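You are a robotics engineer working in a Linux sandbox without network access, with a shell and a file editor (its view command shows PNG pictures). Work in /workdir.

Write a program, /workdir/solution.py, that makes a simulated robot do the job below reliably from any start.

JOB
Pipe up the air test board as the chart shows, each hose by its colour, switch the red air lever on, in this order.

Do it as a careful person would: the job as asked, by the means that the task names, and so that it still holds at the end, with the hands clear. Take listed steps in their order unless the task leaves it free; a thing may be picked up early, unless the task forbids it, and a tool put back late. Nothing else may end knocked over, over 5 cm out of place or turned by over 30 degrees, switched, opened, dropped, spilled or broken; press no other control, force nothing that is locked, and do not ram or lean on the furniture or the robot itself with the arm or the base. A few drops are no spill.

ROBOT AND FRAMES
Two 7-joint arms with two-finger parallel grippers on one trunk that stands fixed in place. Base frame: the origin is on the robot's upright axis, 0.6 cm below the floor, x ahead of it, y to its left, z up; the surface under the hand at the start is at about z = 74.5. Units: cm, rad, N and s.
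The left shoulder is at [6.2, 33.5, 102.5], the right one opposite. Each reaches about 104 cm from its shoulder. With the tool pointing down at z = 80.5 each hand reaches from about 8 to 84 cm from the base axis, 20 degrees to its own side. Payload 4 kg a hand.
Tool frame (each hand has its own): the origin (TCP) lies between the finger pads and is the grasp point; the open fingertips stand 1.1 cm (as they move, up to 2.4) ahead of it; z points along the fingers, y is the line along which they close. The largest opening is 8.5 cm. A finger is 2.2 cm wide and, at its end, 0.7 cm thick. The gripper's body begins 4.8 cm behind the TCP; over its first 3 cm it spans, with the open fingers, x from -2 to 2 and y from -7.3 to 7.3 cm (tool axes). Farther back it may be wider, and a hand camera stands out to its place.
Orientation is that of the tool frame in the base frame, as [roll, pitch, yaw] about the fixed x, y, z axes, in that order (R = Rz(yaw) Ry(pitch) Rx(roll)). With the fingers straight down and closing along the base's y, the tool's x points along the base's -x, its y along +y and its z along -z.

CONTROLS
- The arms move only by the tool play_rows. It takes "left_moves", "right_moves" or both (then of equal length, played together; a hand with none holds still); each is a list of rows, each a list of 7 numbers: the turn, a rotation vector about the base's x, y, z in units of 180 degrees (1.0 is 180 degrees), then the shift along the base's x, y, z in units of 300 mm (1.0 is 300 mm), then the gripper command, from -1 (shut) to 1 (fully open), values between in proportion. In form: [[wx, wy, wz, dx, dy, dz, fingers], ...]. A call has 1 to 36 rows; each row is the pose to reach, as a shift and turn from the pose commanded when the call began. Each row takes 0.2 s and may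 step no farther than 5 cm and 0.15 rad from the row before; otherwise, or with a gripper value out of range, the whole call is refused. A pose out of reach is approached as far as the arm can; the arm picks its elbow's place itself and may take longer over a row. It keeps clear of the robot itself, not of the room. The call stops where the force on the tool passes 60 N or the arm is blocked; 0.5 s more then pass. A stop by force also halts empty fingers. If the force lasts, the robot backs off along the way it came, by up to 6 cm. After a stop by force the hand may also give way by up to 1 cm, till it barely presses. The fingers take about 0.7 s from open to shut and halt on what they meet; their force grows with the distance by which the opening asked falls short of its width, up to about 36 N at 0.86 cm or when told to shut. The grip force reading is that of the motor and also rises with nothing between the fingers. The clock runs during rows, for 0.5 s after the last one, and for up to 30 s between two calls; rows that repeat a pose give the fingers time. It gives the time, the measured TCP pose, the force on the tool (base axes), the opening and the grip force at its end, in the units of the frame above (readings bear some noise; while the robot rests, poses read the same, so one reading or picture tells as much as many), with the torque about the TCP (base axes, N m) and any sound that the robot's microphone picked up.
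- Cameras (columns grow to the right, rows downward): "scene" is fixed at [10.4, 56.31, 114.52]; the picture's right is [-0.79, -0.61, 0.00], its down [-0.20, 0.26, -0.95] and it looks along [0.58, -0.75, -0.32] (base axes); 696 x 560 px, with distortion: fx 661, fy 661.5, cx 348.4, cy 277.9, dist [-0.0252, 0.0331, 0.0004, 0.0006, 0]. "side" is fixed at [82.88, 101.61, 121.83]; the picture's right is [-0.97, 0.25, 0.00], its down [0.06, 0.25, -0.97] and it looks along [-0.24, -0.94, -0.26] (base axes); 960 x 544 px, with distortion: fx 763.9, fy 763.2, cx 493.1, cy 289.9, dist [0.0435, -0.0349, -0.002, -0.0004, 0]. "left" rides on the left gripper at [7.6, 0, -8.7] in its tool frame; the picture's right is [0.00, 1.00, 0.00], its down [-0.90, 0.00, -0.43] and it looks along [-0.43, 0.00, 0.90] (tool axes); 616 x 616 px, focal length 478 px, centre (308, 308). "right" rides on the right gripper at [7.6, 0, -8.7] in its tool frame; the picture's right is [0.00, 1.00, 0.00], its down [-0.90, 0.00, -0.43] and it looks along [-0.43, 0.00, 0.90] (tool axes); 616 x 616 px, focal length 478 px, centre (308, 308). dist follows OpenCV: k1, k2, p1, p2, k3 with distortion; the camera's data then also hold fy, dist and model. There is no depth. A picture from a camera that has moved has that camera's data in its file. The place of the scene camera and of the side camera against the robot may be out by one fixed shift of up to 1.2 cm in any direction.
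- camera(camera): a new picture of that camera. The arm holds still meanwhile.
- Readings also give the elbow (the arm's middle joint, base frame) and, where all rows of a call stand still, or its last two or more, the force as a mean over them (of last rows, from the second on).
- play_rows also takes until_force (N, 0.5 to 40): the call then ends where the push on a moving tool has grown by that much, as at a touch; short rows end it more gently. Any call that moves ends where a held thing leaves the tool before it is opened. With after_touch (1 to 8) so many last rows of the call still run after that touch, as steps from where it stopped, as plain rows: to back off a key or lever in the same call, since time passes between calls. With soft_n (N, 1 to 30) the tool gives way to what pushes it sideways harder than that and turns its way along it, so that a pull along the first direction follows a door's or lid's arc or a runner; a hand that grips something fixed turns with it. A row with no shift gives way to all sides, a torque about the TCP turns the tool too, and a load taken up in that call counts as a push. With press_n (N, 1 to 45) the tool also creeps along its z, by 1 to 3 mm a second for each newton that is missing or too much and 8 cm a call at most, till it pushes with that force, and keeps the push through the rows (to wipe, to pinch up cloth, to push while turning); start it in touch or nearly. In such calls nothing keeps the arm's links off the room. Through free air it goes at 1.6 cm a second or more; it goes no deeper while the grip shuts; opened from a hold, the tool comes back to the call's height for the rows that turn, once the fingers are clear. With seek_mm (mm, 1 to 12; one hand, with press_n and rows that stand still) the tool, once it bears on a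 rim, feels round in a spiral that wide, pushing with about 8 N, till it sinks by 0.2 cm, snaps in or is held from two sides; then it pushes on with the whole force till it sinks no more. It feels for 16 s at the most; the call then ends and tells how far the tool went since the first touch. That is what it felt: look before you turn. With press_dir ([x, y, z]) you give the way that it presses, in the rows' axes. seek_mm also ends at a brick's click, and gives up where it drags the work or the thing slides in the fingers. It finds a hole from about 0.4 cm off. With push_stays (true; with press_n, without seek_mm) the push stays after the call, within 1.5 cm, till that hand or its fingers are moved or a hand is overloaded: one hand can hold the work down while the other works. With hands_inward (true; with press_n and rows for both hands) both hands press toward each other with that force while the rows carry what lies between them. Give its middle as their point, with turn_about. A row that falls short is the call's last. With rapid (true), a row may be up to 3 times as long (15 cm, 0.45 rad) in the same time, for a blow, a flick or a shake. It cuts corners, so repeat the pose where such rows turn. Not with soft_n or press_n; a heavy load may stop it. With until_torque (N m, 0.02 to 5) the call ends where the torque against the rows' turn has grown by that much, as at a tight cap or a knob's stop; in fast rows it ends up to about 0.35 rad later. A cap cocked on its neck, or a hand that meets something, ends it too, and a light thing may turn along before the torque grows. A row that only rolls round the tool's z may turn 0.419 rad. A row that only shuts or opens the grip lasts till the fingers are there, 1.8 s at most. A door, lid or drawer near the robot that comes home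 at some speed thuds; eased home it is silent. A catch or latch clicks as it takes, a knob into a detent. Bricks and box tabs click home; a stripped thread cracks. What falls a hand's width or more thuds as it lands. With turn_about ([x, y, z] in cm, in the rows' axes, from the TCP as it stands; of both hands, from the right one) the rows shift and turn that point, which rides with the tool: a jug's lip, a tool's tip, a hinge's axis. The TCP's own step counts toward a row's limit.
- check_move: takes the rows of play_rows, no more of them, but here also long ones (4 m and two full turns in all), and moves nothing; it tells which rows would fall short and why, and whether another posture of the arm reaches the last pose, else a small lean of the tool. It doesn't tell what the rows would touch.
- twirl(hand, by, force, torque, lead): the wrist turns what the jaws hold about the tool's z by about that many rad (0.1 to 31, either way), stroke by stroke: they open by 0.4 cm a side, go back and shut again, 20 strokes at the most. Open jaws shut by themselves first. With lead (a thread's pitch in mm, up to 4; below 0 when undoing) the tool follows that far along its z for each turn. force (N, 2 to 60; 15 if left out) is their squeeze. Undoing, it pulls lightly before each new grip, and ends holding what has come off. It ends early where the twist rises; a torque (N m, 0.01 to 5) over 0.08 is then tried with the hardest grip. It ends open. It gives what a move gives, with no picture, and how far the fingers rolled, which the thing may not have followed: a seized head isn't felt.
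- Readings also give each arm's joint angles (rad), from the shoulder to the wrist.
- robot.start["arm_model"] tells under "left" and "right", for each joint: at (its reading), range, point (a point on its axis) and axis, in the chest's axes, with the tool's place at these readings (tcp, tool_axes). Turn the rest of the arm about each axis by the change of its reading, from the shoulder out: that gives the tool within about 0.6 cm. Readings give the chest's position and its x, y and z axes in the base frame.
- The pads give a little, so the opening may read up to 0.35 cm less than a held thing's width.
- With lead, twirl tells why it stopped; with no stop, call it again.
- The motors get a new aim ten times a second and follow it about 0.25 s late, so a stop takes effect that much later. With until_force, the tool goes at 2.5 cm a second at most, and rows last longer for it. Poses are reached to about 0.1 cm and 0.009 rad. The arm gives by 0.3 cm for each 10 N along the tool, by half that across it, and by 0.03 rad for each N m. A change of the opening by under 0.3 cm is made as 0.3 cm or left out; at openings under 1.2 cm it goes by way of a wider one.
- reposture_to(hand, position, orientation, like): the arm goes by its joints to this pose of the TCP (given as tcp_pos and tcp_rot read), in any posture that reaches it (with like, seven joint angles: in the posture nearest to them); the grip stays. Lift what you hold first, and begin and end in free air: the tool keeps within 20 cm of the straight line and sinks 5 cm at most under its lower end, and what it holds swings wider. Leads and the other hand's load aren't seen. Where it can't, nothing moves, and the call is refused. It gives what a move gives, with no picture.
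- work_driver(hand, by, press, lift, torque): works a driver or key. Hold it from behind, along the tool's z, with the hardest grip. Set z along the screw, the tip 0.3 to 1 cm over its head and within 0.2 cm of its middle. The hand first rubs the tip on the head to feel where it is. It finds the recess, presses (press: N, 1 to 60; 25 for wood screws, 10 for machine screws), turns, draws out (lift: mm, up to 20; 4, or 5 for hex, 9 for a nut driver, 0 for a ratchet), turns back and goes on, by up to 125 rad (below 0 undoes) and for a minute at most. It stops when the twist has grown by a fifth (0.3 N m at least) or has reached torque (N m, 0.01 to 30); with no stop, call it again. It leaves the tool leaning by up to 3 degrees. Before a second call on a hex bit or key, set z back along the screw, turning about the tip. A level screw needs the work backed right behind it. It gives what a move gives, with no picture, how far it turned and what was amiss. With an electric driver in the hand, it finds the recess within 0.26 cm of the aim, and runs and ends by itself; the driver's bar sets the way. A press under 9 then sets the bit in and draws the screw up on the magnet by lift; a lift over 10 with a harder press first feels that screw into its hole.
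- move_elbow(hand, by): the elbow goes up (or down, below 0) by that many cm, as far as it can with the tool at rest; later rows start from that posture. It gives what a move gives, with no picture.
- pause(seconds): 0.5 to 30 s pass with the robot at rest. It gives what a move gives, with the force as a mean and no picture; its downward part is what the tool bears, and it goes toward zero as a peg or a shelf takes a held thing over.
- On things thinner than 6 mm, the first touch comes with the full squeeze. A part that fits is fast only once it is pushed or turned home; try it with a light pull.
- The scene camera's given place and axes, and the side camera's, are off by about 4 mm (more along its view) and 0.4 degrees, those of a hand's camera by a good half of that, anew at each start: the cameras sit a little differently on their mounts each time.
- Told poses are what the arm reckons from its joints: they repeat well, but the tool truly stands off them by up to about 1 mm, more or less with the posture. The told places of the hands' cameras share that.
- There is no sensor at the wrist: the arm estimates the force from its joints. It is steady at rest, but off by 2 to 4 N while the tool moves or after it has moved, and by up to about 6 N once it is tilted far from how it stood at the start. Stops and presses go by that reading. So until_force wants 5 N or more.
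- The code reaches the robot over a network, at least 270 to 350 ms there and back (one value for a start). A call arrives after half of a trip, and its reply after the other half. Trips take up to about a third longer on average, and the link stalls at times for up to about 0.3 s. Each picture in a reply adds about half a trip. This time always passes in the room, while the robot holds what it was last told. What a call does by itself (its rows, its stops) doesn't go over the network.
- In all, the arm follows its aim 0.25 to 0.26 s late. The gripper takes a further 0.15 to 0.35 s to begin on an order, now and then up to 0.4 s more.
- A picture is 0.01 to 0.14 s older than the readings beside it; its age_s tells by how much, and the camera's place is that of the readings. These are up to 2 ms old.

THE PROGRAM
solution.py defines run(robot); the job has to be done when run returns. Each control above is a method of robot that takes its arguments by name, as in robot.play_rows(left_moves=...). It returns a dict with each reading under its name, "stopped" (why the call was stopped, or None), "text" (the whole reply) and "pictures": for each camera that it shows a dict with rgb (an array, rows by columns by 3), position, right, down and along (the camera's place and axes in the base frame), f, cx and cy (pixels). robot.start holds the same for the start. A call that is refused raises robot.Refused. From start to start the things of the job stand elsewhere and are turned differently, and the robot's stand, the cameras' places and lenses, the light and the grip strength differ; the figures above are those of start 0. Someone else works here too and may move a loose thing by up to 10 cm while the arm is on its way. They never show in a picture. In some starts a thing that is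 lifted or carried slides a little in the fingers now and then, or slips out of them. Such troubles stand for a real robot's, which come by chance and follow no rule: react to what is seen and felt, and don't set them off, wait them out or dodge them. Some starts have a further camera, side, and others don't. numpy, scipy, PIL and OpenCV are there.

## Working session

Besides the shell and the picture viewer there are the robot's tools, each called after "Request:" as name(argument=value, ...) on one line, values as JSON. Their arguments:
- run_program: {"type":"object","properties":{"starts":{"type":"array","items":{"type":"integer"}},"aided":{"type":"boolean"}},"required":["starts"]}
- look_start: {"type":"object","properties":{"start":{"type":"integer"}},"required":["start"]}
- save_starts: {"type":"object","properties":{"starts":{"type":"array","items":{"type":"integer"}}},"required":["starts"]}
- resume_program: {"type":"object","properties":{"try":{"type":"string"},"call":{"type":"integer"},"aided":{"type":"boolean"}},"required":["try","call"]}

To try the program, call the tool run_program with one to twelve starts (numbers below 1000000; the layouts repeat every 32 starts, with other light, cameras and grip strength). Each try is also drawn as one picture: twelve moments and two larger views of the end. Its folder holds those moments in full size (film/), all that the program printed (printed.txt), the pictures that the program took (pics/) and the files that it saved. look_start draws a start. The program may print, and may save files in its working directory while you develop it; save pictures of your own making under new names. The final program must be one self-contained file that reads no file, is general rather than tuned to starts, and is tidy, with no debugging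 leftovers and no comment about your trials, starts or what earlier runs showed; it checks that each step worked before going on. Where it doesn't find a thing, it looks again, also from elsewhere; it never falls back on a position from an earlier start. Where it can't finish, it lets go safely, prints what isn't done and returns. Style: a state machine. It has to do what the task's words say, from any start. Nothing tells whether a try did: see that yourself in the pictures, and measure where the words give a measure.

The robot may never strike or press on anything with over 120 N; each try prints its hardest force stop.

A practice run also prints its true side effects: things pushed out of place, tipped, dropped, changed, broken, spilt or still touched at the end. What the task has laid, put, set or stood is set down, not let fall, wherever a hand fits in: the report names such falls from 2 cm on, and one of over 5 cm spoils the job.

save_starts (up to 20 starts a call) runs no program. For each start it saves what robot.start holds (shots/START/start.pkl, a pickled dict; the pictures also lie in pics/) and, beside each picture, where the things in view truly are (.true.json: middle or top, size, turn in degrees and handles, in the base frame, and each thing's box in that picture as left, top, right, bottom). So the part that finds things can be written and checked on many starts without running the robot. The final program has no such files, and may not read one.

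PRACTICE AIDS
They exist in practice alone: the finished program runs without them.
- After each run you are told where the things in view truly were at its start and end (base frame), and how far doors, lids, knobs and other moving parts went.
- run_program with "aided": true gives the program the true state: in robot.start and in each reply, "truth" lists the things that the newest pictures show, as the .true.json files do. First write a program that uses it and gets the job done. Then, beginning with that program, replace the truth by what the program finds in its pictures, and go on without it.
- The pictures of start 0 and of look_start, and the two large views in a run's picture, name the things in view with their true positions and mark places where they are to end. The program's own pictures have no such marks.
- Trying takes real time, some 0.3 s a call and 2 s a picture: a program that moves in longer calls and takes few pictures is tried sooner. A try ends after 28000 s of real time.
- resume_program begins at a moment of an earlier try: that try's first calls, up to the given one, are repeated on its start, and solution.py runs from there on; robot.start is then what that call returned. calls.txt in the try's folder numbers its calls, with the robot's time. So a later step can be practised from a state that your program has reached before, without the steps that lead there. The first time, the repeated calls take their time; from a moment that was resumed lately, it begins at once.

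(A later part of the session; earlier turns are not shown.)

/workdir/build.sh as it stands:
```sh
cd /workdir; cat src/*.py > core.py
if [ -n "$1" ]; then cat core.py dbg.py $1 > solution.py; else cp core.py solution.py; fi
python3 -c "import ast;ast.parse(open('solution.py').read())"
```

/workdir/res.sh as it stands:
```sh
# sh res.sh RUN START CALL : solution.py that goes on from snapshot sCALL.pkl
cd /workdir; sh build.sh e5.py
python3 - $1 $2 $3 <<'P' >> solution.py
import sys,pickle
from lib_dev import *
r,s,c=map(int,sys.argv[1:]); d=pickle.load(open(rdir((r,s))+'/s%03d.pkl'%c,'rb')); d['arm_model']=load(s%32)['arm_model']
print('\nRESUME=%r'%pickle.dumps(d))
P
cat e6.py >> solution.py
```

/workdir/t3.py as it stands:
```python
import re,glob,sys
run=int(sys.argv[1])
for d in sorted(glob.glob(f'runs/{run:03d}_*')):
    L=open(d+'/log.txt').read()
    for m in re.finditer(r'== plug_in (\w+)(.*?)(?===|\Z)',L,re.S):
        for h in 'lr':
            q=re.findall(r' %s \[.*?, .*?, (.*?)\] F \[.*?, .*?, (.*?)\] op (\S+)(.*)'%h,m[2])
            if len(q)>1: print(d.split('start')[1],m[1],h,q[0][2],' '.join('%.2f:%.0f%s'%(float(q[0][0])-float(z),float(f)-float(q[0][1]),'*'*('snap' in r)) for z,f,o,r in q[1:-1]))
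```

Request:
run_program(starts=[1,2,7,8,9,10,11,14], aided=true)

```text
start 1: the program ran to its end; ended at 1232 s after 550 calls; force stops 0; side effects: none; picture: runs/016_start1/film.png
truly, at the start (base frame, cm): yellow hose middle [61.9, 8.0, 75.1]; yellow hose plug middle [53.2, 11.5, 75.3], turned -94.0 degrees; yellow hose plug middle [52.7, 5.9, 75.3], turned -94.0 degrees; blue hose middle [52.6, 13.8, 75.1]; blue hose plug middle [45.5, 16.7, 75.3], turned -117.0 degrees; blue hose plug middle [43.0, 11.7, 75.3], turned -116.0 degrees; green hose middle [69.8, 33.9, 75.1]; green hose plug middle [60.5, 32.7, 75.3], turned -65.0 degrees; green hose plug middle [62.9, 27.6, 75.3], turned -66.0 degrees; red hose middle [47.3, -29.0, 76.0]; red hose plug middle [40.6, -23.6, 75.3], turned -73.0 degrees; red hose plug middle [42.3, -28.9, 75.3], turned -72.0 degrees; black hose middle [69.4, -46.5, 75.1]; black hose plug middle [61.2, -42.0, 75.3], turned -102.0 degrees; black hose plug middle [60.0, -47.5, 75.3], turned -102.0 degrees; red air lever middle [61.2, -2.9, 80.7], turned to 0.0 degrees (shut 0.0, open 90.0)
truly, at the end (base frame, cm): yellow hose middle [55.8, -10.6, 88.8]; yellow hose plug middle [59.4, -6.5, 80.0], turned -157.0 degrees; yellow hose plug middle [51.3, -13.3, 80.0], turned -117.0 degrees; blue hose middle [60.5, -6.8, 87.7]; blue hose plug middle [67.3, -8.9, 80.0], turned -170.0 degrees; blue hose plug middle [51.4, -4.5, 80.0], turned -153.0 degrees; green hose middle [54.8, -14.7, 88.5]; green hose plug middle [59.2, -20.1, 80.0], turned 128.0 degrees; green hose plug middle [51.4, -8.9, 80.0], turned 137.0 degrees; red hose middle [59.5, -21.7, 84.3]; red hose plug middle [51.3, -17.7, 80.1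], turned -25.0 degrees; red hose plug middle [67.1, -22.9, 80.1], turned -149.0 degrees; black hose middle [55.2, -23.1, 89.0]; black hose plug middle [51.2, -22.1, 80.0], turned -9.0 degrees; black hose plug middle [59.1, -24.6, 80.2], turned 2.0 degrees; red air lever middle [59.4, -1.1, 80.7], turned to 90.0 degrees (shut 0.0, open 90.0)
truly, parts that move: red air lever turns from 0 (shut) to 90 (open) degrees: 0 at the start, 0 to 90 on the way, 90 at the end
#334 red take: the right hand has lost its hold
#360 red take: the right hand has lost its hold
All hoses are piped up and the air is on.
piped 5 air True

start 2: the program ran to its end; ended at 1439 s after 621 calls; force stops 0; side effects: none; picture: runs/016_start2/film.png
truly, at the start (base frame, cm): yellow hose middle [60.7, 10.9, 75.0]; yellow hose plug middle [51.8, 12.2, 74.1], turned -86.0 degrees; yellow hose plug middle [52.4, 6.6, 73.9], turned -85.0 degrees; blue hose middle [74.6, 33.7, 73.7]; blue hose plug middle [65.2, 31.8, 73.9], turned -58.0 degrees; blue hose plug middle [69.2, 25.6, 73.9], turned -51.0 degrees; green hose middle [71.2, 36.6, 73.8]; green hose plug middle [63.4, 42.0, 73.9], turned -107.0 degrees; green hose plug middle [61.8, 36.6, 73.9], turned -108.0 degrees; red hose middle [62.6, -21.2, 74.3]; red hose plug middle [53.9, -17.9, 73.9], turned -61.0 degrees; red hose plug middle [56.6, -22.8, 73.9], turned -61.0 degrees; black hose middle [61.8, -27.5, 73.6]; black hose plug middle [53.0, -30.8, 73.9], turned -52.0 degrees; black hose plug middle [56.4, -35.2, 73.9], turned -52.0 degrees; red air lever middle [71.0, 7.3, 79.3], turned to 0.0 degrees (shut 0.0, open 90.0)
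truly, at the end (base frame, cm): yellow hose middle [66.5, 0.2, 87.2]; yellow hose plug middle [69.8, 3.3, 78.6], turned -152.0 degrees; yellow hose plug middle [63.1, -4.7, 78.6], turned -120.0 degrees; blue hose middle [69.8, 3.1, 86.8]; blue hose plug middle [78.1, 2.4, 78.6], turned -177.0 degrees; blue hose plug middle [61.6, 3.9, 78.6], turned -158.0 degrees; green hose middle [66.8, -5.2, 87.0]; green hose plug middle [62.4, -0.4, 78.6], turned 47.0 degrees; green hose plug middle [72.2, -10.0, 78.6], turned 18.0 degrees; red hose middle [73.1, -11.6, 85.2]; red hose plug middle [63.9, -9.1, 78.6], turned -2.0 degrees; red hose plug middle [80.5, -11.4, 78.6], turned 3.0 degrees; black hose middle [68.9, -13.6, 87.5]; black hose plug middle [64.7, -13.4, 78.7], turned 14.0 degrees; black hose plug middle [72.9, -14.4, 78.6], turned 16.0 degrees; red air lever middle [68.9, 8.7, 79.3], turned to 89.5 degrees (shut 0.0, open 90.0)
truly, parts that move: red air lever turns from 0 (shut) to 90 (open) degrees: 0 at the start, 0 to 89.5 on the way, 89.5 at the end
#226 green pick: the hose is not where it was seen
#263 green pick: the hose is not where it was seen
All hoses are piped up and the air is on.
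piped 5 air True

start 7: the program ran to its end; ended at 1198 s after 525 calls; force stops 0; side effects: none; picture: runs/016_start7/film.png
truly, at the start (base frame, cm): yellow hose middle [68.6, 13.5, 74.6]; yellow hose plug middle [60.3, 18.0, 74.8], turned -101.0 degrees; yellow hose plug middle [59.2, 12.5, 74.8], turned -101.0 degrees; blue hose middle [50.2, 20.0, 74.9]; blue hose plug middle [43.8, 26.4, 74.8], turned -123.0 degrees; blue hose plug middle [40.7, 21.7, 74.9], turned -123.0 degrees; green hose middle [59.9, 26.7, 74.6]; green hose plug middle [50.6, 25.7, 74.8], turned -67.0 degrees; green hose plug middle [52.8, 20.5, 74.8], turned -67.0 degrees; red hose middle [50.1, -24.4, 74.6]; red hose plug middle [44.6, -16.4, 74.8], turned -106.0 degrees; red hose plug middle [43.2, -21.8, 74.8], turned -105.0 degrees; black hose middle [63.6, -43.0, 74.6]; black hose plug middle [56.9, -36.5, 74.8], turned -117.0 degrees; black hose plug middle [54.3, -41.4, 74.8], turned -117.0 degrees; red air lever middle [63.6, 3.7, 80.2], turned to 0.0 degrees (shut 0.0, open 90.0)
truly, at the end (base frame, cm): yellow hose middle [57.9, -3.8, 88.3]; yellow hose plug middle [61.6, 0.1, 79.6], turned -114.0 degrees; yellow hose plug middle [53.3, -6.3, 79.6], turned -88.0 degrees; blue hose middle [62.0, 0.0, 87.7]; blue hose plug middle [69.5, -2.6, 79.6], turned -177.0 degrees; blue hose plug middle [53.8, 2.5, 79.6], turned -160.0 degrees; green hose middle [56.9, -7.8, 88.1]; green hose plug middle [60.9, -13.5, 79.6], turned 134.0 degrees; green hose plug middle [53.5, -1.9, 79.6], turned 137.0 degrees; red hose middle [61.9, -13.9, 86.8]; red hose plug middle [53.1, -10.7, 79.6], turned -8.0 degrees; red hose plug middle [68.8, -16.6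, 79.6], turned 0.0 degrees; black hose middle [56.9, -16.1, 88.5]; black hose plug middle [52.8, -15.0, 79.6], turned -13.0 degrees; black hose plug middle [60.7, -17.8, 79.6], turned -3.0 degrees; red air lever middle [61.9, 5.6, 80.2], turned to 90.0 degrees (shut 0.0, open 90.0)
truly, parts that move: red air lever turns from 0 (shut) to 90 (open) degrees: 0 at the start, 0 to 90 on the way, 90 at the end
#337 red line_up: the right hand has lost its hold
All hoses are piped up and the air is on.
piped 5 air True

start 8: the program ran to its end; ended at 1148 s after 504 calls; force stops 0; side effects: none; picture: runs/016_start8/film.png
truly, at the start (base frame, cm): yellow hose middle [57.5, 14.8, 75.8]; yellow hose plug middle [51.0, 20.2, 74.5], turned -124.0 degrees; yellow hose plug middle [48.0, 15.4, 74.3], turned -123.0 degrees; blue hose middle [62.8, 37.1, 74.6]; blue hose plug middle [56.1, 30.3, 74.4], turned -25.0 degrees; blue hose plug middle [61.4, 27.9, 74.3], turned -26.0 degrees; green hose middle [63.6, 37.9, 74.0]; green hose plug middle [56.8, 44.2, 74.3], turned -115.0 degrees; green hose plug middle [54.3, 39.2, 74.3], turned -116.0 degrees; red hose middle [59.2, -23.3, 74.0]; red hose plug middle [51.0, -18.6, 74.3], turned -103.0 degrees; red hose plug middle [49.8, -24.0, 74.3], turned -103.0 degrees; black hose middle [50.9, -33.7, 74.0]; black hose plug middle [43.0, -28.7, 74.3], turned -106.0 degrees; black hose plug middle [41.5, -34.1, 74.3], turned -106.0 degrees; red air lever middle [65.6, 9.7, 79.7], turned to 0.0 degrees (shut 0.0, open 90.0)
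truly, at the end (base frame, cm): yellow hose middle [58.9, 7.1, 83.4]; yellow hose plug middle [63.6, 6.1, 79.0], turned -143.0 degrees; yellow hose plug middle [55.2, -0.2, 79.0], turned -116.0 degrees; blue hose middle [63.4, 5.5, 87.2]; blue hose plug middle [71.4, 3.3, 79.0], turned -179.0 degrees; blue hose plug middle [55.7, 8.5, 79.0], turned -150.0 degrees; green hose middle [58.7, -1.9, 87.5]; green hose plug middle [62.8, -7.5, 79.0], turned 125.0 degrees; green hose plug middle [55.5, 4.1, 79.0], turned 144.0 degrees; red hose middle [62.8, -7.2, 87.1]; red hose plug middle [54.9, -4.6, 79.0], turned -14.0 degrees; red hose plug middle [70.6, -10.6, 79.0], turned -4.0 degrees; black hose middle [58.7, -10.2, 87.9]; black hose plug middle [54.7, -9.0, 79.0], turned -12.0 degrees; black hose plug middle [62.5, -11.9, 79.0], turned -3.0 degrees; red air lever middle [63.9, 11.5, 79.7], turned to 90.0 degrees (shut 0.0, open 90.0)
truly, parts that move: red air lever turns from 0 (shut) to 90 (open) degrees: 0 at the start, 0 to 90 on the way, 90 at the end
All hoses are piped up and the air is on.
piped 5 air True

start 9: the program ran to its end; ended at 1300 s after 582 calls; force stops 0; side effects: none; picture: runs/016_start9/film.png
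truly, at the start (base frame, cm): yellow hose middle [55.1, 5.6, 75.3]; yellow hose plug middle [47.0, 7.9, 74.8], turned -85.0 degrees; yellow hose plug middle [47.4, 2.3, 74.8], turned -86.0 degrees; blue hose middle [70.1, 24.3, 74.6]; blue hose plug middle [62.8, 30.2, 74.8], turned -111.0 degrees; blue hose plug middle [60.7, 24.9, 74.8], turned -111.0 degrees; green hose middle [61.8, 35.0, 74.6]; green hose plug middle [52.5, 36.2, 74.8], turned -80.0 degrees; green hose plug middle [53.4, 30.7, 74.8], turned -80.0 degrees; red hose middle [62.7, -27.3, 74.6]; red hose plug middle [54.0, -23.7, 74.8], turned -95.0 degrees; red hose plug middle [53.5, -29.3, 74.8], turned -95.0 degrees; black hose middle [84.4, -37.3, 74.6]; black hose plug middle [76.1, -32.8, 74.8], turned -101.0 degrees; black hose plug middle [75.0, -38.3, 74.8], turned -101.0 degrees; red air lever middle [70.2, 6.3, 80.2], turned to 0.0 degrees (shut 0.0, open 90.0)
truly, at the end (base frame, cm): yellow hose middle [65.3, -2.2, 87.6]; yellow hose plug middle [68.9, 2.4, 79.6], turned -163.0 degrees; yellow hose plug middle [61.8, -5.4, 79.6], turned -124.0 degrees; blue hose middle [68.8, 2.0, 87.7]; blue hose plug middle [77.1, 1.1, 79.6], turned -177.0 degrees; blue hose plug middle [60.7, 3.4, 79.6], turned -164.0 degrees; green hose middle [65.9, -5.8, 88.1]; green hose plug middle [70.6, -11.1, 79.6], turned 135.0 degrees; green hose plug middle [61.3, -1.0, 79.6], turned 148.0 degrees; red hose middle [70.6, -11.0, 87.7]; red hose plug middle [62.4, -9.7, 79.6], turned -3.0 degrees; red hose plug middle [78.9, -12.8, 79.6], turned -2.0 degrees; black hose middle [67.2, -14.3, 88.4]; black hose plug middle [62.9, -14.1, 79.6], turned -29.0 degrees; black hose plug middle [71.1,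 -15.5, 79.6], turned -4.0 degrees; red air lever middle [68.2, 7.8, 80.2], turned to 90.0 degrees (shut 0.0, open 90.0)
truly, parts that move: red air lever turns from 0 (shut) to 90 (open) degrees: 0 at the start, 0 to 90 on the way, 90 at the end
#395 black pick: a move was stopped (stopped in row 5 (right hand): the held thing left the tool; the commanded pose is now the measured one)
#407 black pick: the hose is not where it was seen
#530  withdraw: the left hand fell short of its aim
All hoses are piped up and the air is on.
piped 5 air True

start 10: the program ran to its end; ended at 1270 s after 549 calls; force stops 0; side effects: none; picture: runs/016_start10/film.png
truly, at the start (base frame, cm): yellow hose middle [53.7, 9.0, 75.3]; yellow hose plug middle [45.1, 7.7, 75.5], turned -75.0 degrees; yellow hose plug middle [46.5, 2.3, 75.5], turned -75.0 degrees; blue hose middle [60.8, 24.1, 75.3]; blue hose plug middle [51.4, 23.5, 75.5], turned -69.0 degrees; blue hose plug middle [53.4, 18.3, 75.5], turned -69.0 degrees; green hose middle [49.1, 30.3, 75.3]; green hose plug middle [39.7, 29.7, 75.5], turned -69.0 degrees; green hose plug middle [41.7, 24.4, 75.5], turned -69.0 degrees; red hose middle [57.1, -31.0, 75.3]; red hose plug middle [47.6, -31.3, 75.5], turned -70.0 degrees; red hose plug middle [49.5, -36.6, 75.5], turned -70.0 degrees; black hose middle [69.7, -37.6, 75.3]; black hose plug middle [60.6, -39.9, 75.5], turned -59.0 degrees; black hose plug middle [63.5, -44.7, 75.5], turned -59.0 degrees; red air lever middle [65.7, 0.9, 80.9], turned to 0.0 degrees (shut 0.0, open 90.0)
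truly, at the end (base frame, cm): yellow hose middle [61.6, -6.2, 88.8]; yellow hose plug middle [64.2, -2.9, 80.2], turned -149.0 degrees; yellow hose plug middle [56.5, -10.2, 80.2], turned -102.0 degrees; blue hose middle [64.1, -3.3, 88.4]; blue hose plug middle [72.3, -4.7, 80.3], turned -174.0 degrees; blue hose plug middle [56.1, -1.4, 80.2], turned -169.0 degrees; green hose middle [60.5, -11.2, 88.8]; green hose plug middle [64.9, -16.5, 80.2], turned 140.0 degrees; green hose plug middle [56.3, -5.8, 80.3], turned 140.0 degrees; red hose middle [65.0, -16.2, 88.4]; red hose plug middle [56.8, -14.6, 80.2], turned -7.0 degrees; red hose plug middle [73.1, -18.7, 80.3], turned 3.0 degrees; black hose middle [61.2, -19.6, 89.2]; black hose plug middle [57.1, -19.0, 80.2], turned -5.0 degrees; black hose plug middle [65.2, -20.9, 80.2], turned 5.0 degrees; red air lever middle [63.8, 2.6, 80.9], turned to 90.0 degrees (shut 0.0, open 90.0)
truly, parts that move: red air lever turns from 0 (shut) to 90 (open) degrees: 0 at the start, 0 to 90 on the way, 90 at the end
#362 red line_up: the right hand has lost its hold
All hoses are piped up and the air is on.
piped 5 air True

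start 11: the program ran to its end; ended at 1202 s after 542 calls; force stops 0; side effects: none; picture: runs/016_start11/film.png
truly, at the start (base frame, cm): yellow hose middle [54.4, 23.8, 74.3]; yellow hose plug middle [45.1, 24.3, 73.9], turned -76.0 degrees; yellow hose plug middle [46.6, 18.9, 73.8], turned -75.0 degrees; blue hose middle [65.8, 34.2, 73.5]; blue hose plug middle [58.7, 40.4, 73.7], turned -114.0 degrees; blue hose plug middle [56.5, 35.2, 73.7], turned -114.0 degrees; green hose middle [62.1, 50.1, 73.5]; green hose plug middle [52.9, 51.5, 73.7], turned -81.0 degrees; green hose plug middle [53.7, 46.0, 73.7], turned -81.0 degrees; red hose middle [58.7, -9.2, 74.2]; red hose plug middle [51.5, -4.2, 73.7], turned -71.0 degrees; red hose plug middle [53.4, -9.5, 73.7], turned -70.0 degrees; black hose middle [66.0, -26.7, 73.5]; black hose plug middle [58.8, -20.7, 73.7], turned -113.0 degrees; black hose plug middle [56.7, -25.8, 73.7], turned -113.0 degrees; red air lever middle [67.5, 18.5, 79.1], turned to 0.0 degrees (shut 0.0, open 90.0)
truly, at the end (base frame, cm): yellow hose middle [63.8, 10.1, 87.2]; yellow hose plug middle [66.5, 14.5, 78.5], turned -156.0 degrees; yellow hose plug middle [60.1, 6.2, 78.5], turned -117.0 degrees; blue hose middle [66.5, 13.9, 86.6]; blue hose plug middle [74.8, 14.0, 78.5], turned -179.0 degrees; blue hose plug middle [58.3, 14.8, 78.5], turned -147.0 degrees; green hose middle [63.6, 5.8, 87.0]; green hose plug middle [69.3, 1.3, 78.5], turned 135.0 degrees; green hose plug middle [59.2, 10.5, 78.5], turned 147.0 degrees; red hose middle [67.7, -1.3, 82.0]; red hose plug middle [77.7, 0.3, 78.5], turned -169.0 degrees; red hose plug middle [61.0, 2.0, 78.5], turned -71.0 degrees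; black hose middle [66.2, -2.3, 87.4]; black hose plug middle [62.0, -2.4, 78.5], turned 17.0 degrees; black hose plug middle [70.3, -3.0, 78.5], turned 19.0 degrees; red air lever middle [65.4, 19.9, 79.1], turned to 90.0 degrees (shut 0.0, open 90.0)
truly, parts that move: red air lever turns from 0 (shut) to 90 (open) degrees: 0 at the start, 0 to 90 on the way, 90 at the end
#347 red take: the left hand has lost its hold
All hoses are piped up and the air is on.
piped 5 air True

start 14: the program ran to its end; ended at 1320 s after 588 calls; force stops 0; side effects: none; picture: runs/016_start14/film.png
truly, at the start (base frame, cm): yellow hose middle [62.5, 14.8, 77.7]; yellow hose plug middle [56.2, 20.2, 75.4], turned -117.0 degrees; yellow hose plug middle [54.2, 14.8, 75.2], turned -115.0 degrees; blue hose middle [64.5, 26.9, 74.9]; blue hose plug middle [59.9, 35.1, 75.1], turned -133.0 degrees; blue hose plug middle [56.1, 31.0, 75.1], turned -133.0 degrees; green hose middle [79.9, 38.4, 74.9]; green hose plug middle [71.2, 42.0, 75.1], turned -95.0 degrees; green hose plug middle [70.7, 36.4, 75.1], turned -95.0 degrees; red hose middle [74.6, -27.6, 74.9]; red hose plug middle [67.2, -21.7, 75.1], turned -111.0 degrees; red hose plug middle [65.2, -27.0, 75.1], turned -111.0 degrees; black hose middle [52.1, -24.1, 74.9]; black hose plug middle [42.9, -22.6, 75.1], turned -82.0 degrees; black hose plug middle [43.7, -28.1, 75.1], turned -82.0 degrees; red air lever middle [72.5, 9.2, 80.5], turned to 0.0 degrees (shut 0.0, open 90.0)
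truly, at the end (base frame, cm): yellow hose middle [65.2, 6.4, 82.7]; yellow hose plug middle [70.1, 5.8, 80.0], turned -140.0 degrees; yellow hose plug middle [61.2, 0.4, 79.9], turned -136.0 degrees; blue hose middle [69.9, 5.4, 88.1]; blue hose plug middle [77.6, 2.3, 79.9], turned 175.0 degrees; blue hose plug middle [62.5, 9.1, 79.9], turned -158.0 degrees; green hose middle [64.5, -1.5, 88.5]; green hose plug middle [67.9, -7.6, 80.0], turned 120.0 degrees; green hose plug middle [61.8, 4.8, 80.0], turned 139.0 degrees; red hose middle [68.0, -7.3, 88.1]; red hose plug middle [60.4, -3.9, 80.0], turned -6.0 degrees; red hose plug middle [75.4, -11.5, 79.9], turned -2.0 degrees; black hose middle [63.5, -10.0, 88.9]; black hose plug middle [59.7, -8.3, 80.0], turned -18.0 degrees; black hose plug middle [67.1, -12.0, 80.0], turned -3.0 degrees; red air lever middle [71.0, 11.2, 80.5], turned to 90.0 degrees (shut 0.0, open 90.0)
truly, parts that move: red air lever turns from 0 (shut) to 90 (open) degrees: 0 at the start, 0 to 90 on the way, 90 at the end
#393 red line_up: the right hand has lost its hold
All hoses are piped up and the air is on.
piped 5 air True
```

```bash
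cd /workdir; cp -r src src_v2; python3 t3.py 16 | grep -E "^1 (black|red)|^9 black" | cut -c1-260; for a in "7 336" "10 361" "14 392"; do set -- $a; echo "-- $1"; grep -B9 -A3 -m1 "#$2 play" runs/016_start$1/log.txt | grep -v fit_plug| cut -c1-170; done; grep -h ^lever runs/016_start*/log.txt | tr '\n' ' '
```

```text
1 red l 1.45 0.79:4 0.92:8 1.11:9 1.28:12 1.34:17 1.40:19 1.54:24 1.90:23* 1.91:29
1 red r 1.48 0.74:3 0.90:7 1.24:6 1.29:12 1.33:16 1.43:22 1.53:25 1.85:20* 1.94:26 1.95:31
1 black l 1.48 0.82:2 0.97:6 1.28:8 1.38:12 1.43:14 1.50:19 1.80:20* 1.93:23 1.94:28
1 black r 1.45 0.88:5 0.94:8 1.29:10 1.36:15 1.43:22 1.58:25 1.69:22 1.68:30 1.78:29 1.78:35 1.82:31* 1.82:39
9 black l 1.41 0.85:2 0.98:6 1.04:9 1.37:9 1.44:14 1.49:18 1.50:23 1.62:25 2.05:19* 2.05:24 2.06:31
9 black r 1.47 0.75:4 0.86:8 0.96:10 1.32:10 1.34:15 1.42:18 1.46:23 1.51:27 1.93:22* 1.93:27 1.93:32
-- 7
  #331 view 55 right
  #332 play t753 r [42.26, -8.96, 90.78] F [-2.3, -3.7, 0.9] op 8.51 q [-0.08  0.67 -0.05  1.99  2.04 -1.13 -0.82] 
  #333 view 56 right
     find_free_plug in tool [ 4.9  1.5 16.3] [-0.24 -0.    0.97] bend 0 err [ 0.11 -0.11  0.24] exp err [ 0.08  0.2  -0.1 ]
  #334 play t756 r [42.24, -8.99, 90.81] F [-2.3, -3.8, 1.2] op 3.56 q [-0.08  0.67 -0.05  2.    2.04 -1.13 -0.82] 
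  #335 play t759 r [38.88, -3.3, 91.85] F [-0.6, -5.5, 0.3] op 3.56 q [ 0.01  0.62 -0.13  2.1   1.9  -1.02 -0.79] 
  #336 play t761 r [38.93, -3.24, 91.89] F [-1.1, -5.4, 0.1] op 1.43 q [ 0.01  0.62 -0.13  2.1   1.9  -1.02 -0.79] 
== line_up red (next call 337)
  #337 play t764 l [32.25, -16.53, 96.16] F [0.2, 1.0, -0.4] op 1.48 q [ 1.7   0.59  0.23  1.89  1.31  0.85 -2.29] 
  #337 play t764 r [42.04, -20.23, 96.05] F [-1.2, -1.9, 0.3] op 0.45 q [-0.34  0.52  0.02  2.04  2.17 -1.28 -0.57] 
-- 10
  #356 view 55 right
  #357 play t813 r [44.92, -9.09, 90.4] F [-0.7, -0.8, -5.0] op 8.53 q [-0.06  0.81 -0.    1.8   2.09 -1.32 -1.05] 
  #358 view 56 right
     find_free_plug in tool [ 6.4  1.1 14.4] [-0.44 -0.05  0.9 ] bend 0 err [ 0.18 -0.15  0.25] exp err [0.11 0.1  0.04]
  #359 play t816 r [44.91, -9.07, 90.38] F [-1.1, -0.9, -4.8] op 3.64 q [-0.06  0.81 -0.    1.81  2.08 -1.32 -1.05] 
  #360 play t818 r [41.89, -3.38, 92.35] F [-0.2, -1.5, -1.6] op 3.69 q [ 0.03  0.73 -0.06  1.92  1.98 -1.21 -1.04] 
  #361 play t820 r [41.89, -3.42, 92.36] F [0.1, -1.4, -1.8] op 1.43 q [ 0.02  0.72 -0.06  1.93  1.97 -1.21 -1.04] 
== line_up red (next call 362)
  #362 play t823 l [36.81, -16.67, 96.84] F [3.2, 0.0, -1.3] op 1.48 q [ 1.65  0.59  0.31  1.86  1.32  0.73 -2.22] 
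  #362 play t823 r [46.41, -20.19, 96.84] F [-0.1, -2.3, -1.9] op 0.44 q [-0.28  0.56  0.05  1.89  2.16 -1.33 -0.67] 
-- 14
  #387 view 55 right
  #388 play t859 r [47.76, -9.1, 89.29] F [-1.6, 2.0, -1.2] op 8.51 q [-0.04  0.86  0.02  1.71  2.08 -1.34 -1.07] 
  #389 view 56 right
     find_free_plug in tool [ 6.6  0.4 14.5] [-0.45 -0.04  0.89] bend 0 err [-0.26  0.21 -0.23] exp err [-0.1   0.1  -0.12]
  #390 play t862 r [47.83, -9.12, 89.34] F [0.2, 0.9, -2.0] op 3.63 q [-0.05  0.85  0.02  1.72  2.07 -1.34 -1.07] 
  #391 play t864 r [44.52, -2.96, 90.89] F [0.2, 0.6, -1.1] op 3.63 q [ 0.05  0.79 -0.03  1.82  1.99 -1.24 -1.08] 
  #392 play t866 r [44.52, -2.98, 90.91] F [0.3, 0.6, -1.0] op 1.41 q [ 0.05  0.79 -0.03  1.82  1.99 -1.24 -1.08] 
== line_up red (next call 393)
  #393 play t869 l [38.0, -16.65, 95.77] F [0.6, -1.9, 2.1] op 1.43 q [ 1.74  0.64  0.49  1.88  1.31  0.62 -2.24] 
  #393 play t869 r [47.61, -20.17, 95.72] F [-1.6, 0.7, -1.2] op 0.44 q [-0.27  0.6   0.06  1.86  2.14 -1.33 -0.65] 
lever 89.78521020065723 lever 86.9224709823075 lever 90.63306608723273 lever 92.71359294011391 lever 89.19135204060181 lever 86.6395783585605 lever 89.47923986306415 lever 91.22274818302638 
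```

```bash
cd /workdir && for a in "7 337" "10 362" "14 393"; do set -- $a; echo "-- $1"; grep -A9 -m1 "#$2 play" runs/016_start$1/log.txt | tail -8 | cut -c1-190;  grep "#$(($2-8)) play" runs/016_start$1/log.txt | cut -c1-170; done; ls runs/016_start7/snap* runs/016_start10/snap*; cat show.py | head -20; python3 show.py 520 3 16:7:v56,s338 16:10:s363
```

```text
-- 7
     HELD right [-3.38  0.46  1.04] tilt true 11 est 0
!! SETBACK the right hand has lost its hold
== regain red (next call 339)
  #340 play t770 l [32.29, -16.48, 104.37] F [-0.3, 0.9, 0.2] op 1.48 q [ 1.67  0.44  0.18  1.79  1.17  0.95 -2.02] 
  #340 play t770 r [42.0, -20.19, 104.29] F [-1.2, -3.2, -0.4] op 0.45 q [-0.34  0.36  0.02  1.94  2.22 -1.44 -0.79] 
== let_go red (next call 341)
  #341 play t772 r [42.02, -20.21, 104.3] F [-1.2, -3.2, -0.5] op 5.04 q [-0.34  0.35  0.02  1.94  2.22 -1.43 -0.78] 
  #342 play t774 r [44.88, -26.06, 107.6] F [-1.9, -1.0, 0.6] op 5.04 q [-0.41  0.4   0.06  1.73  2.27 -1.61 -0.85] 
  #329 play t749 l [33.53, -0.8, 106.62] F [0.2, 1.4, 0.5] op 1.48 q [ 0.86  0.3  -0.04  1.43  0.01  1.41 -0.89] 
-- 10
     HELD right [-3.02  0.11  0.73] tilt true 3 est 0
!! SETBACK the right hand has lost its hold
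== regain red (next call 364)
  #365 play t830 l [36.8, -16.59, 105.23] F [2.3, -0.6, -1.1] op 1.48 q [ 1.62  0.44  0.26  1.76  1.16  0.85 -1.92] 
  #365 play t830 r [46.34, -20.19, 105.16] F [-0.7, -1.8, -1.6] op 0.44 q [-0.27  0.42  0.06  1.79  2.2  -1.47 -0.87] 
== let_go red (next call 366)
  #366 play t832 r [46.33, -20.19, 105.12] F [-0.5, -1.8, -1.7] op 4.97 q [-0.27  0.42  0.06  1.79  2.2  -1.47 -0.87] 
  #367 play t834 r [49.28, -25.99, 108.45] F [-0.9, -1.4, -2.8] op 4.97 q [-0.35  0.47  0.09  1.57  2.24 -1.65 -0.93] 
  #354 play t809 l [34.69, -1.09, 105.29] F [2.2, 0.0, -1.5] op 1.48 q [ 0.84  0.33 -0.05  1.43  0.02  1.38 -0.88] 
-- 14
     HELD left [ 0.32  0.23 -0.33] tilt true 0 est 0
     HELD right [-3.25 -0.03  1.24] tilt true 3 est 0
!! SETBACK the right hand has lost its hold
== regain red (next call 395)
  #396 play t876 l [37.96, -16.6, 104.1] F [0.1, -0.2, 0.1] op 1.43 q [ 1.71  0.47  0.42  1.78  1.14  0.75 -1.92] 
  #396 play t876 r [47.61, -20.16, 104.03] F [-1.5, 0.9, -0.5] op 0.44 q [-0.26  0.46  0.07  1.77  2.19 -1.46 -0.84] 
== let_go red (next call 397)
  #397 play t878 r [47.59, -20.16, 103.99] F [-1.4, 1.0, -0.4] op 4.99 q [-0.26  0.46  0.07  1.77  2.18 -1.46 -0.84] 
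  #385 play t855 l [37.23, -1.44, 103.98] F [0.6, 0.7, 0.9] op 1.43 q [ 0.8   0.39 -0.05  1.4   0.02  1.36 -0.85] 
runs/016_start10/snap363.jpg
runs/016_start10/snap549.jpg
runs/016_start7/snap338.jpg
runs/016_start7/snap525.jpg
import sys
from lib_dev import *
# show.py size cols run:start:v3 run:start:s36 ...
size,cols=int(sys.argv[1]),int(sys.argv[2]); ims=[]
for a in sys.argv[3:]:
    r,s,ks=a.split(':'); r=(int(r),int(s))
    for k in ks.split(','):
        if k[0]=='v': im=view(r,int(k[1:])).im
        elif k[0]=='f': im=cv2.imread(sorted(glob.glob(rdir(r)+'/film/*'))[int(k[1:])])[...,::-1]
        else: im=cv2.imread(rdir(r)+'/snap%03d.jpg'%int(k[1:]) if k[1:] else sorted(glob.glob(rdir(r)+'/snap*'))[-1])[...,::-1]
        im=cv2.resize(bright(im),(size,size*im.shape[0]//im.shape[1]),interpolation=cv2.INTER_AREA); cv2.putText(im,s+k,(3,16),0,.55,(255,0,255),2); ims.append(im)
mont(ims,cols,'v/a.png')
```

View /workdir/v/a.png

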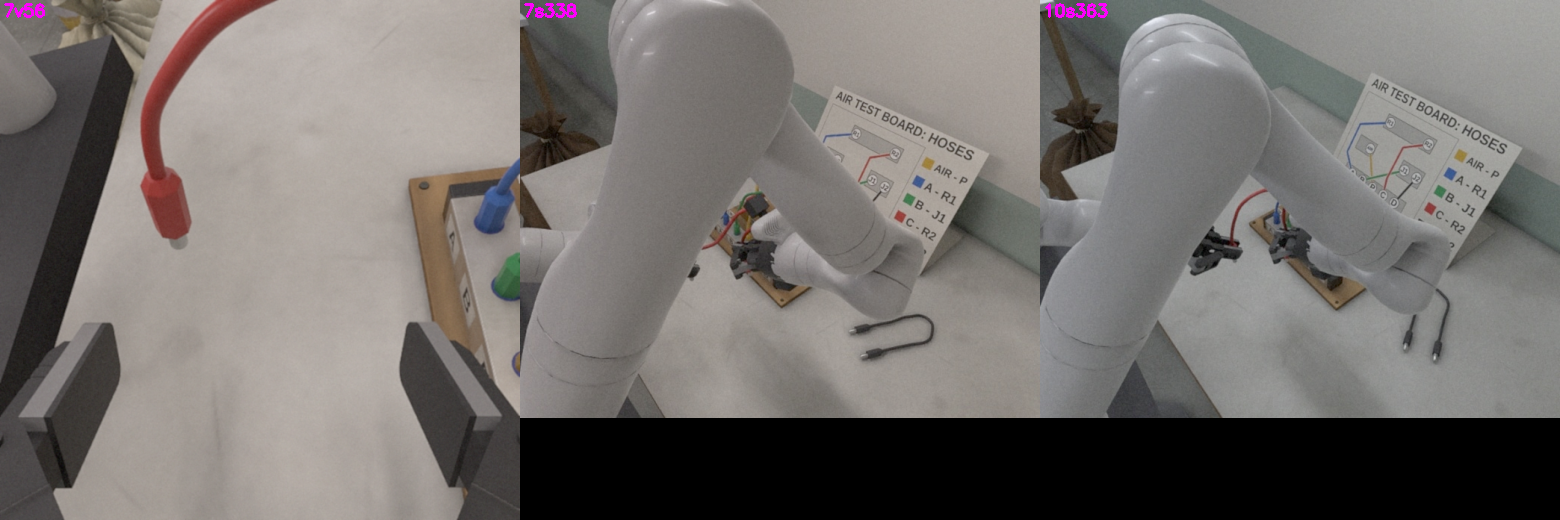

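```bash
cd /workdir && grep -B4 -A2 -m1 "#530 play" runs/016_start9/log.txt | cut -c1-170; echo; sed -n '/#394 play/,/#407 view/p' runs/016_start9/log.txt | cut -c1-170 | tail -22; grep -A5 "#407 view" runs/016_start9/log.txt | cut -c1-150; echo; for c in 226 263; do grep -B8 -A4 "#$c view" runs/016_start2/log.txt | grep -v "play" | cut -c1-150; done
```

```text
  #527 play t1159 r [70.99, -16.36, 81.17] F [-1.9, -0.4, 3.5] op 1.47 q [-0.12  1.17  0.06  1.13  1.97 -1.24 -0.9 ] 
== withdraw  (next call 528)
  #528 play t1161 l [61.96, -13.93, 80.94] F [-4.8, 0.3, -0.2] op 2.62 q [ 1.51  1.29  1.03  1.58  1.22 -0.07 -2.44] 
  #529 play t1163 r [70.99, -16.36, 81.05] F [-1.0, -0.1, 0.2] op 2.59 q [-0.12  1.17  0.06  1.13  1.97 -1.24 -0.9 ] 
  #530 play t1165 l [53.1, -12.65, 85.57] F [-4.7, -2.5, -2.7] op 2.62 q [ 1.72  1.15  1.06  1.81  1.15 -0.02 -2.36] {'left hand out of reach, approached as far as the ar
  #530 play t1165 r [69.76, -25.29, 86.93] F [-2.3, -1.3, 1.2] op 2.59 q [-0.24  1.09  0.12  1.1   2.04 -1.42 -0.93] {'left hand out of reach, approached as far as the ar
!! SETBACK the left hand fell short of its aim

  #394 play t872 r [75.02, -38.33, 77.15] F [0.2, 2.1, 2.0] op 1.41 q [-0.05  1.    0.03  1.18  0.03  0.7  -0.17] 
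  #395 play t874 r [75.05, -38.31, 86.62] F [-1.0, 1.4, -0.7] op 0.0 q [-0.05  0.89  0.03  1.1   0.03  0.9  -0.16] {'stopped': 'stopped in row 5 (right hand): the held th
     HELD right [-3.11 -0.03  9.37] tilt true 90 est 95
!! SETBACK a move was stopped (stopped in row 5 (right hand): the held thing left the tool; the commanded pose is now the measured one)
== regain black (next call 397)
  #398 play t878 r [75.06, -38.31, 86.65] F [-2.2, 0.9, -0.3] op 2.82 q [-0.05  0.89  0.03  1.1   0.03  0.9  -0.16] 
  #399 play t880 r [73.27, -37.86, 93.42] F [-0.7, 1.5, 0.8] op 2.82 q [-0.04  0.78  0.03  1.09  0.03  1.02 -0.16] 
  #400 play t884 l [44.01, 42.02, 106.17] F [-2.2, -0.9, 0.2] op 2.59 q [-0.28  0.05  0.09  1.78 -0.19  1.11  0.79] 
  #400 play t884 r [73.2, -37.91, 104.19] F [-0.4, 2.0, 0.8] op 2.82 q [-0.04  0.73  0.03  0.83  0.02  1.32 -0.15] 
== find black (next call 401)
  #401 play t886 r [73.21, -37.91, 104.16] F [-0.4, 2.0, 0.7] op 8.48 q [-0.04  0.73  0.03  0.83  0.02  1.32 -0.15] 
  #402 repo t890 r [53.69, -33.58, 105.81] F [-0.1, 1.4, 0.0] op 8.48 q [-0.27  0.17 -0.08  1.74 -0.35  0.91  0.87] 
  #403 view 59 right
     fit_plug 1 [ 76.2  -32.95  74.91] [-0.96  0.28  0.06] 0.81 err [ 0.1  -0.15  0.11]
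     fit_plug 1 [ 74.5  -38.31  74.91] [-0.96  0.29  0.05] 0.86 err [-0.   -0.11  0.11]
== pick black (next call 404)
  #404 repo t895 r [76.17, -32.94, 102.93] F [-3.1, 1.9, 1.0] op 8.48 q [ 0.04  0.83  0.03  0.67  0.05  1.39 -0.3 ] 
  #405 play t897 r [76.16, -32.97, 102.93] F [-1.6, 0.8, 0.0] op 2.85 q [ 0.04  0.83  0.03  0.67  0.05  1.39 -0.31] 
  #406 play t900 r [74.92, -32.51, 81.74] F [-2.4, 1.4, 1.6] op 2.85 q [ 0.06  0.94  0.04  1.16  0.06  0.8  -0.35] 
  #407 view 60 right
  #407 view 60 right
     fit_plug 2 [ 76.14 -32.9   74.96] [-0.96  0.28  0.04] 0.19 err [ 0.04 -0.1   0.16]
     fit_plug 2 [ 76.14 -32.94  75.25] [-0.95  0.26  0.14] 0.18 err [ 0.04 -0.14  0.45]
     fit_plug 2 [ 75.41 -32.92  76.69] [-0.94  0.25  0.25] 0.02 err [-0.69 -0.12  1.89]
!! SETBACK the hose is not where it was seen
== regain black (next call 409)

  #219 repo t506 l [44.01, 42.02, 105.2] F [0.1, -0.6, 1.1] op 8.5 q [-0.38  0.06 -0.01  1.81 -0.19  1.07  0.8 ] 
  #220 repo t510 r [40.74, -28.63, 104.78] F [-1.3, -0.1, 0.1] op 8.47 q [ 0.09 -0.19 -0.02  2.12 -0.02  0.76  0.04] 
  #221 view 42 right
== pick green (next call 222)
  #222 repo t514 r [43.99, -42.01, 105.2] F [-3.1, 0.6, 0.6] op 8.47 q [-0.37  0.06  0.    1.81 -0.19  1.08  0.8 ] 
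  #223 repo t519 l [56.26, 34.05, 101.76] F [1.5, 0.9, 2.7] op 8.5 q [-0.    0.48  0.04  1.31 -0.02  1.35 -0.73] 
  #226 view 43 left
!! SETBACK the hose is not where it was seen
== regain green (next call 228)
  #258 repo t607 l [33.89, 12.7, 104.78] F [2.9, 0.1, 1.0] op 8.5 q [ 0.81 -0.13 -0.09  2.07  0.38  0.91 -0.98] 
  #259 view 54 left
     fit_plug 1 [51.8  31.9  73.94] [-0.77 -0.64 -0.06] 0.74 err [-9.6  -5.8  -0.36]
     fit_plug 1 [58.31 36.93 73.94] [ 0.8   0.59 -0.01] 0.36 err [-2.09 -2.27  0.04]
== pick green (next call 260)
  #260 repo t610 l [52.23, 32.2, 101.81] F [1.4, 0.1, 1.5] op 8.5 q [ 0.04  0.39  0.04  1.46 -0.02  1.29 -0.69] 
  #263 view 55 left
     fit_plug 2 [51.9  31.56 75.83] [-0.8  -0.6  -0.04] 0.34 err [-9.5  -6.14  1.53]
     fit_plug 2 [51.54 31.29 75.87] [-0.8  -0.6  -0.07] 0.36 err [-9.86 -6.41  1.57]
     fit_plug 2 [51.16 31.04 76.04] [-0.8  -0.59 -0.07] 0.33 err [-10.24  -6.66   1.74]
!! SETBACK the hose is not where it was seen
```

```bash
cd /workdir && sed -n '/== find green/,/== hold_out green/p' runs/016_start2/log.txt | grep -E "view|==|fit_plug" | cut -c1-100 | tr '\n' ';' | sed 's/  */ /g' | cut -c1-2200; python3 show.py 400 4 16:9:v59,v60 16:2:v34,v43,v54,v55,v56,v57
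```

```text
== find green (next call 190); #193 view 32 left; fit_plug 1 [53.33 33.24 73.94] [ 0.76 0.65 -0.05] 0.53 err [-8.07 -4.46 -0.36]; #197 view 33 right; #200 view 34 left; fit_plug 1 [61.49 37.86 73.94] [ 1. -0.03 -0.05] 0.41 err [ 0.09 0.16 -0.36]; fit_plug 1 [50.76 29.97 73.94] [-0.72 -0.7 -0.06] 0.48 err [-10.64 -7.73 -0.36]; #202 view 35 left; fit_plug 1 [60.43 39.24 73.94] [0.72 0.69 0.05] 0.74 err [0.03 0.04 0.04]; fit_plug 1 [61.58 37.74 73.94] [ 0.88 0.47 -0.1 ] 0.64 err [ 0.18 0.04 -0.36]; #205 view 36 right; #208 view 37 left; #210 view 38 left; fit_plug 1 [54.35 33.74 73.94] [0.9 0.43 0.03] 0.4 err [-7.05 -3.96 -0.36]; #212 view 39 left; fit_plug 1 [60.61 38.7 73.95] [ 0.07 1. -0.05] 0.33 err [ 0.21 -0.5 0.05]; fit_plug 1 [61.57 37.75 73.94] [ 0.86 0.47 -0.19] 0.71 err [ 0.17 0.05 -0.36]; fit_plug 1 [50.59 30.21 73.94] [-0.87 -0.49 0.04] 0.45 err [-10.81 -7.49 -0.36]; #215 view 40 right; #218 view 41 left; fit_plug 1 [51.64 31.79 73.94] [-0.8 -0.6 0.02] 0.43 err [-9.76 -5.91 -0.36]; #221 view 42 right;== pick green (next call 222); #226 view 43 left;== regain green (next call 228);== find green (next call 231); #233 view 44 left; fit_plug 1 [54.14 34.01 73.94] [ 0.74 0.67 -0.04] 0.5 err [-6.26 -5.19 0.04]; #235 view 45 left; fit_plug 1 [60.64 38.79 73.95] [ 0.11 0.99 -0.04] 0.34 err [ 0.24 -0.41 0.05]; fit_plug 1 [55.25 33.97 73.95] [-0.72 -0.69 -0.04] 0.55 err [-6.15 -3.73 -0.35]; #238 view 46 right; #241 view 47 left; fit_plug 1 [60.44 39.28 73.94] [0.72 0.69 0.06] 0.71 err [0.04 0.08 0.04]; fit_plug 1 [53.4 32.32 73.94] [-0.81 -0.59 0.01] 0.6 err [-8. -5.38 -0.36]; #243 view 48 left; fit_plug 1 [60.4 39.26 73.94] [0.72 0.69 0.02] 0.72 err [0. 0.06 0.04]; fit_plug 1 [56.09 34.75 73.95] [-0.72 -0.7 -0.02] 0.5 err [-5.31 -2.95 -0.35]; #246 view 49 right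; #249 view 50 left; #251 view 51 left; fit_plug 1 [55.2 34.99 73.94] [ 0.69 0.72 -0.04] 0.36 err [-5.2 -4.21 0.04]; #253 view 52 left; fit_plug 1 [60.42 39.21 73.94] [0.74 0.67 0. ] 0.79 err [0.02 0.01 0.04]; fit_plug 1 [61.6 37.74 73.94] [ 0.88 0.44 -0.16] 0.69 err [ 0.2 0.04 -0.36]; fit_plug 1 [53.98 32.8 73.95] [-0.8 -0.59 -0.02] 0.57 err [-7.42 -4.9 -0.35]; #256 view 53 right; #259 view 54 left; fit_p
```

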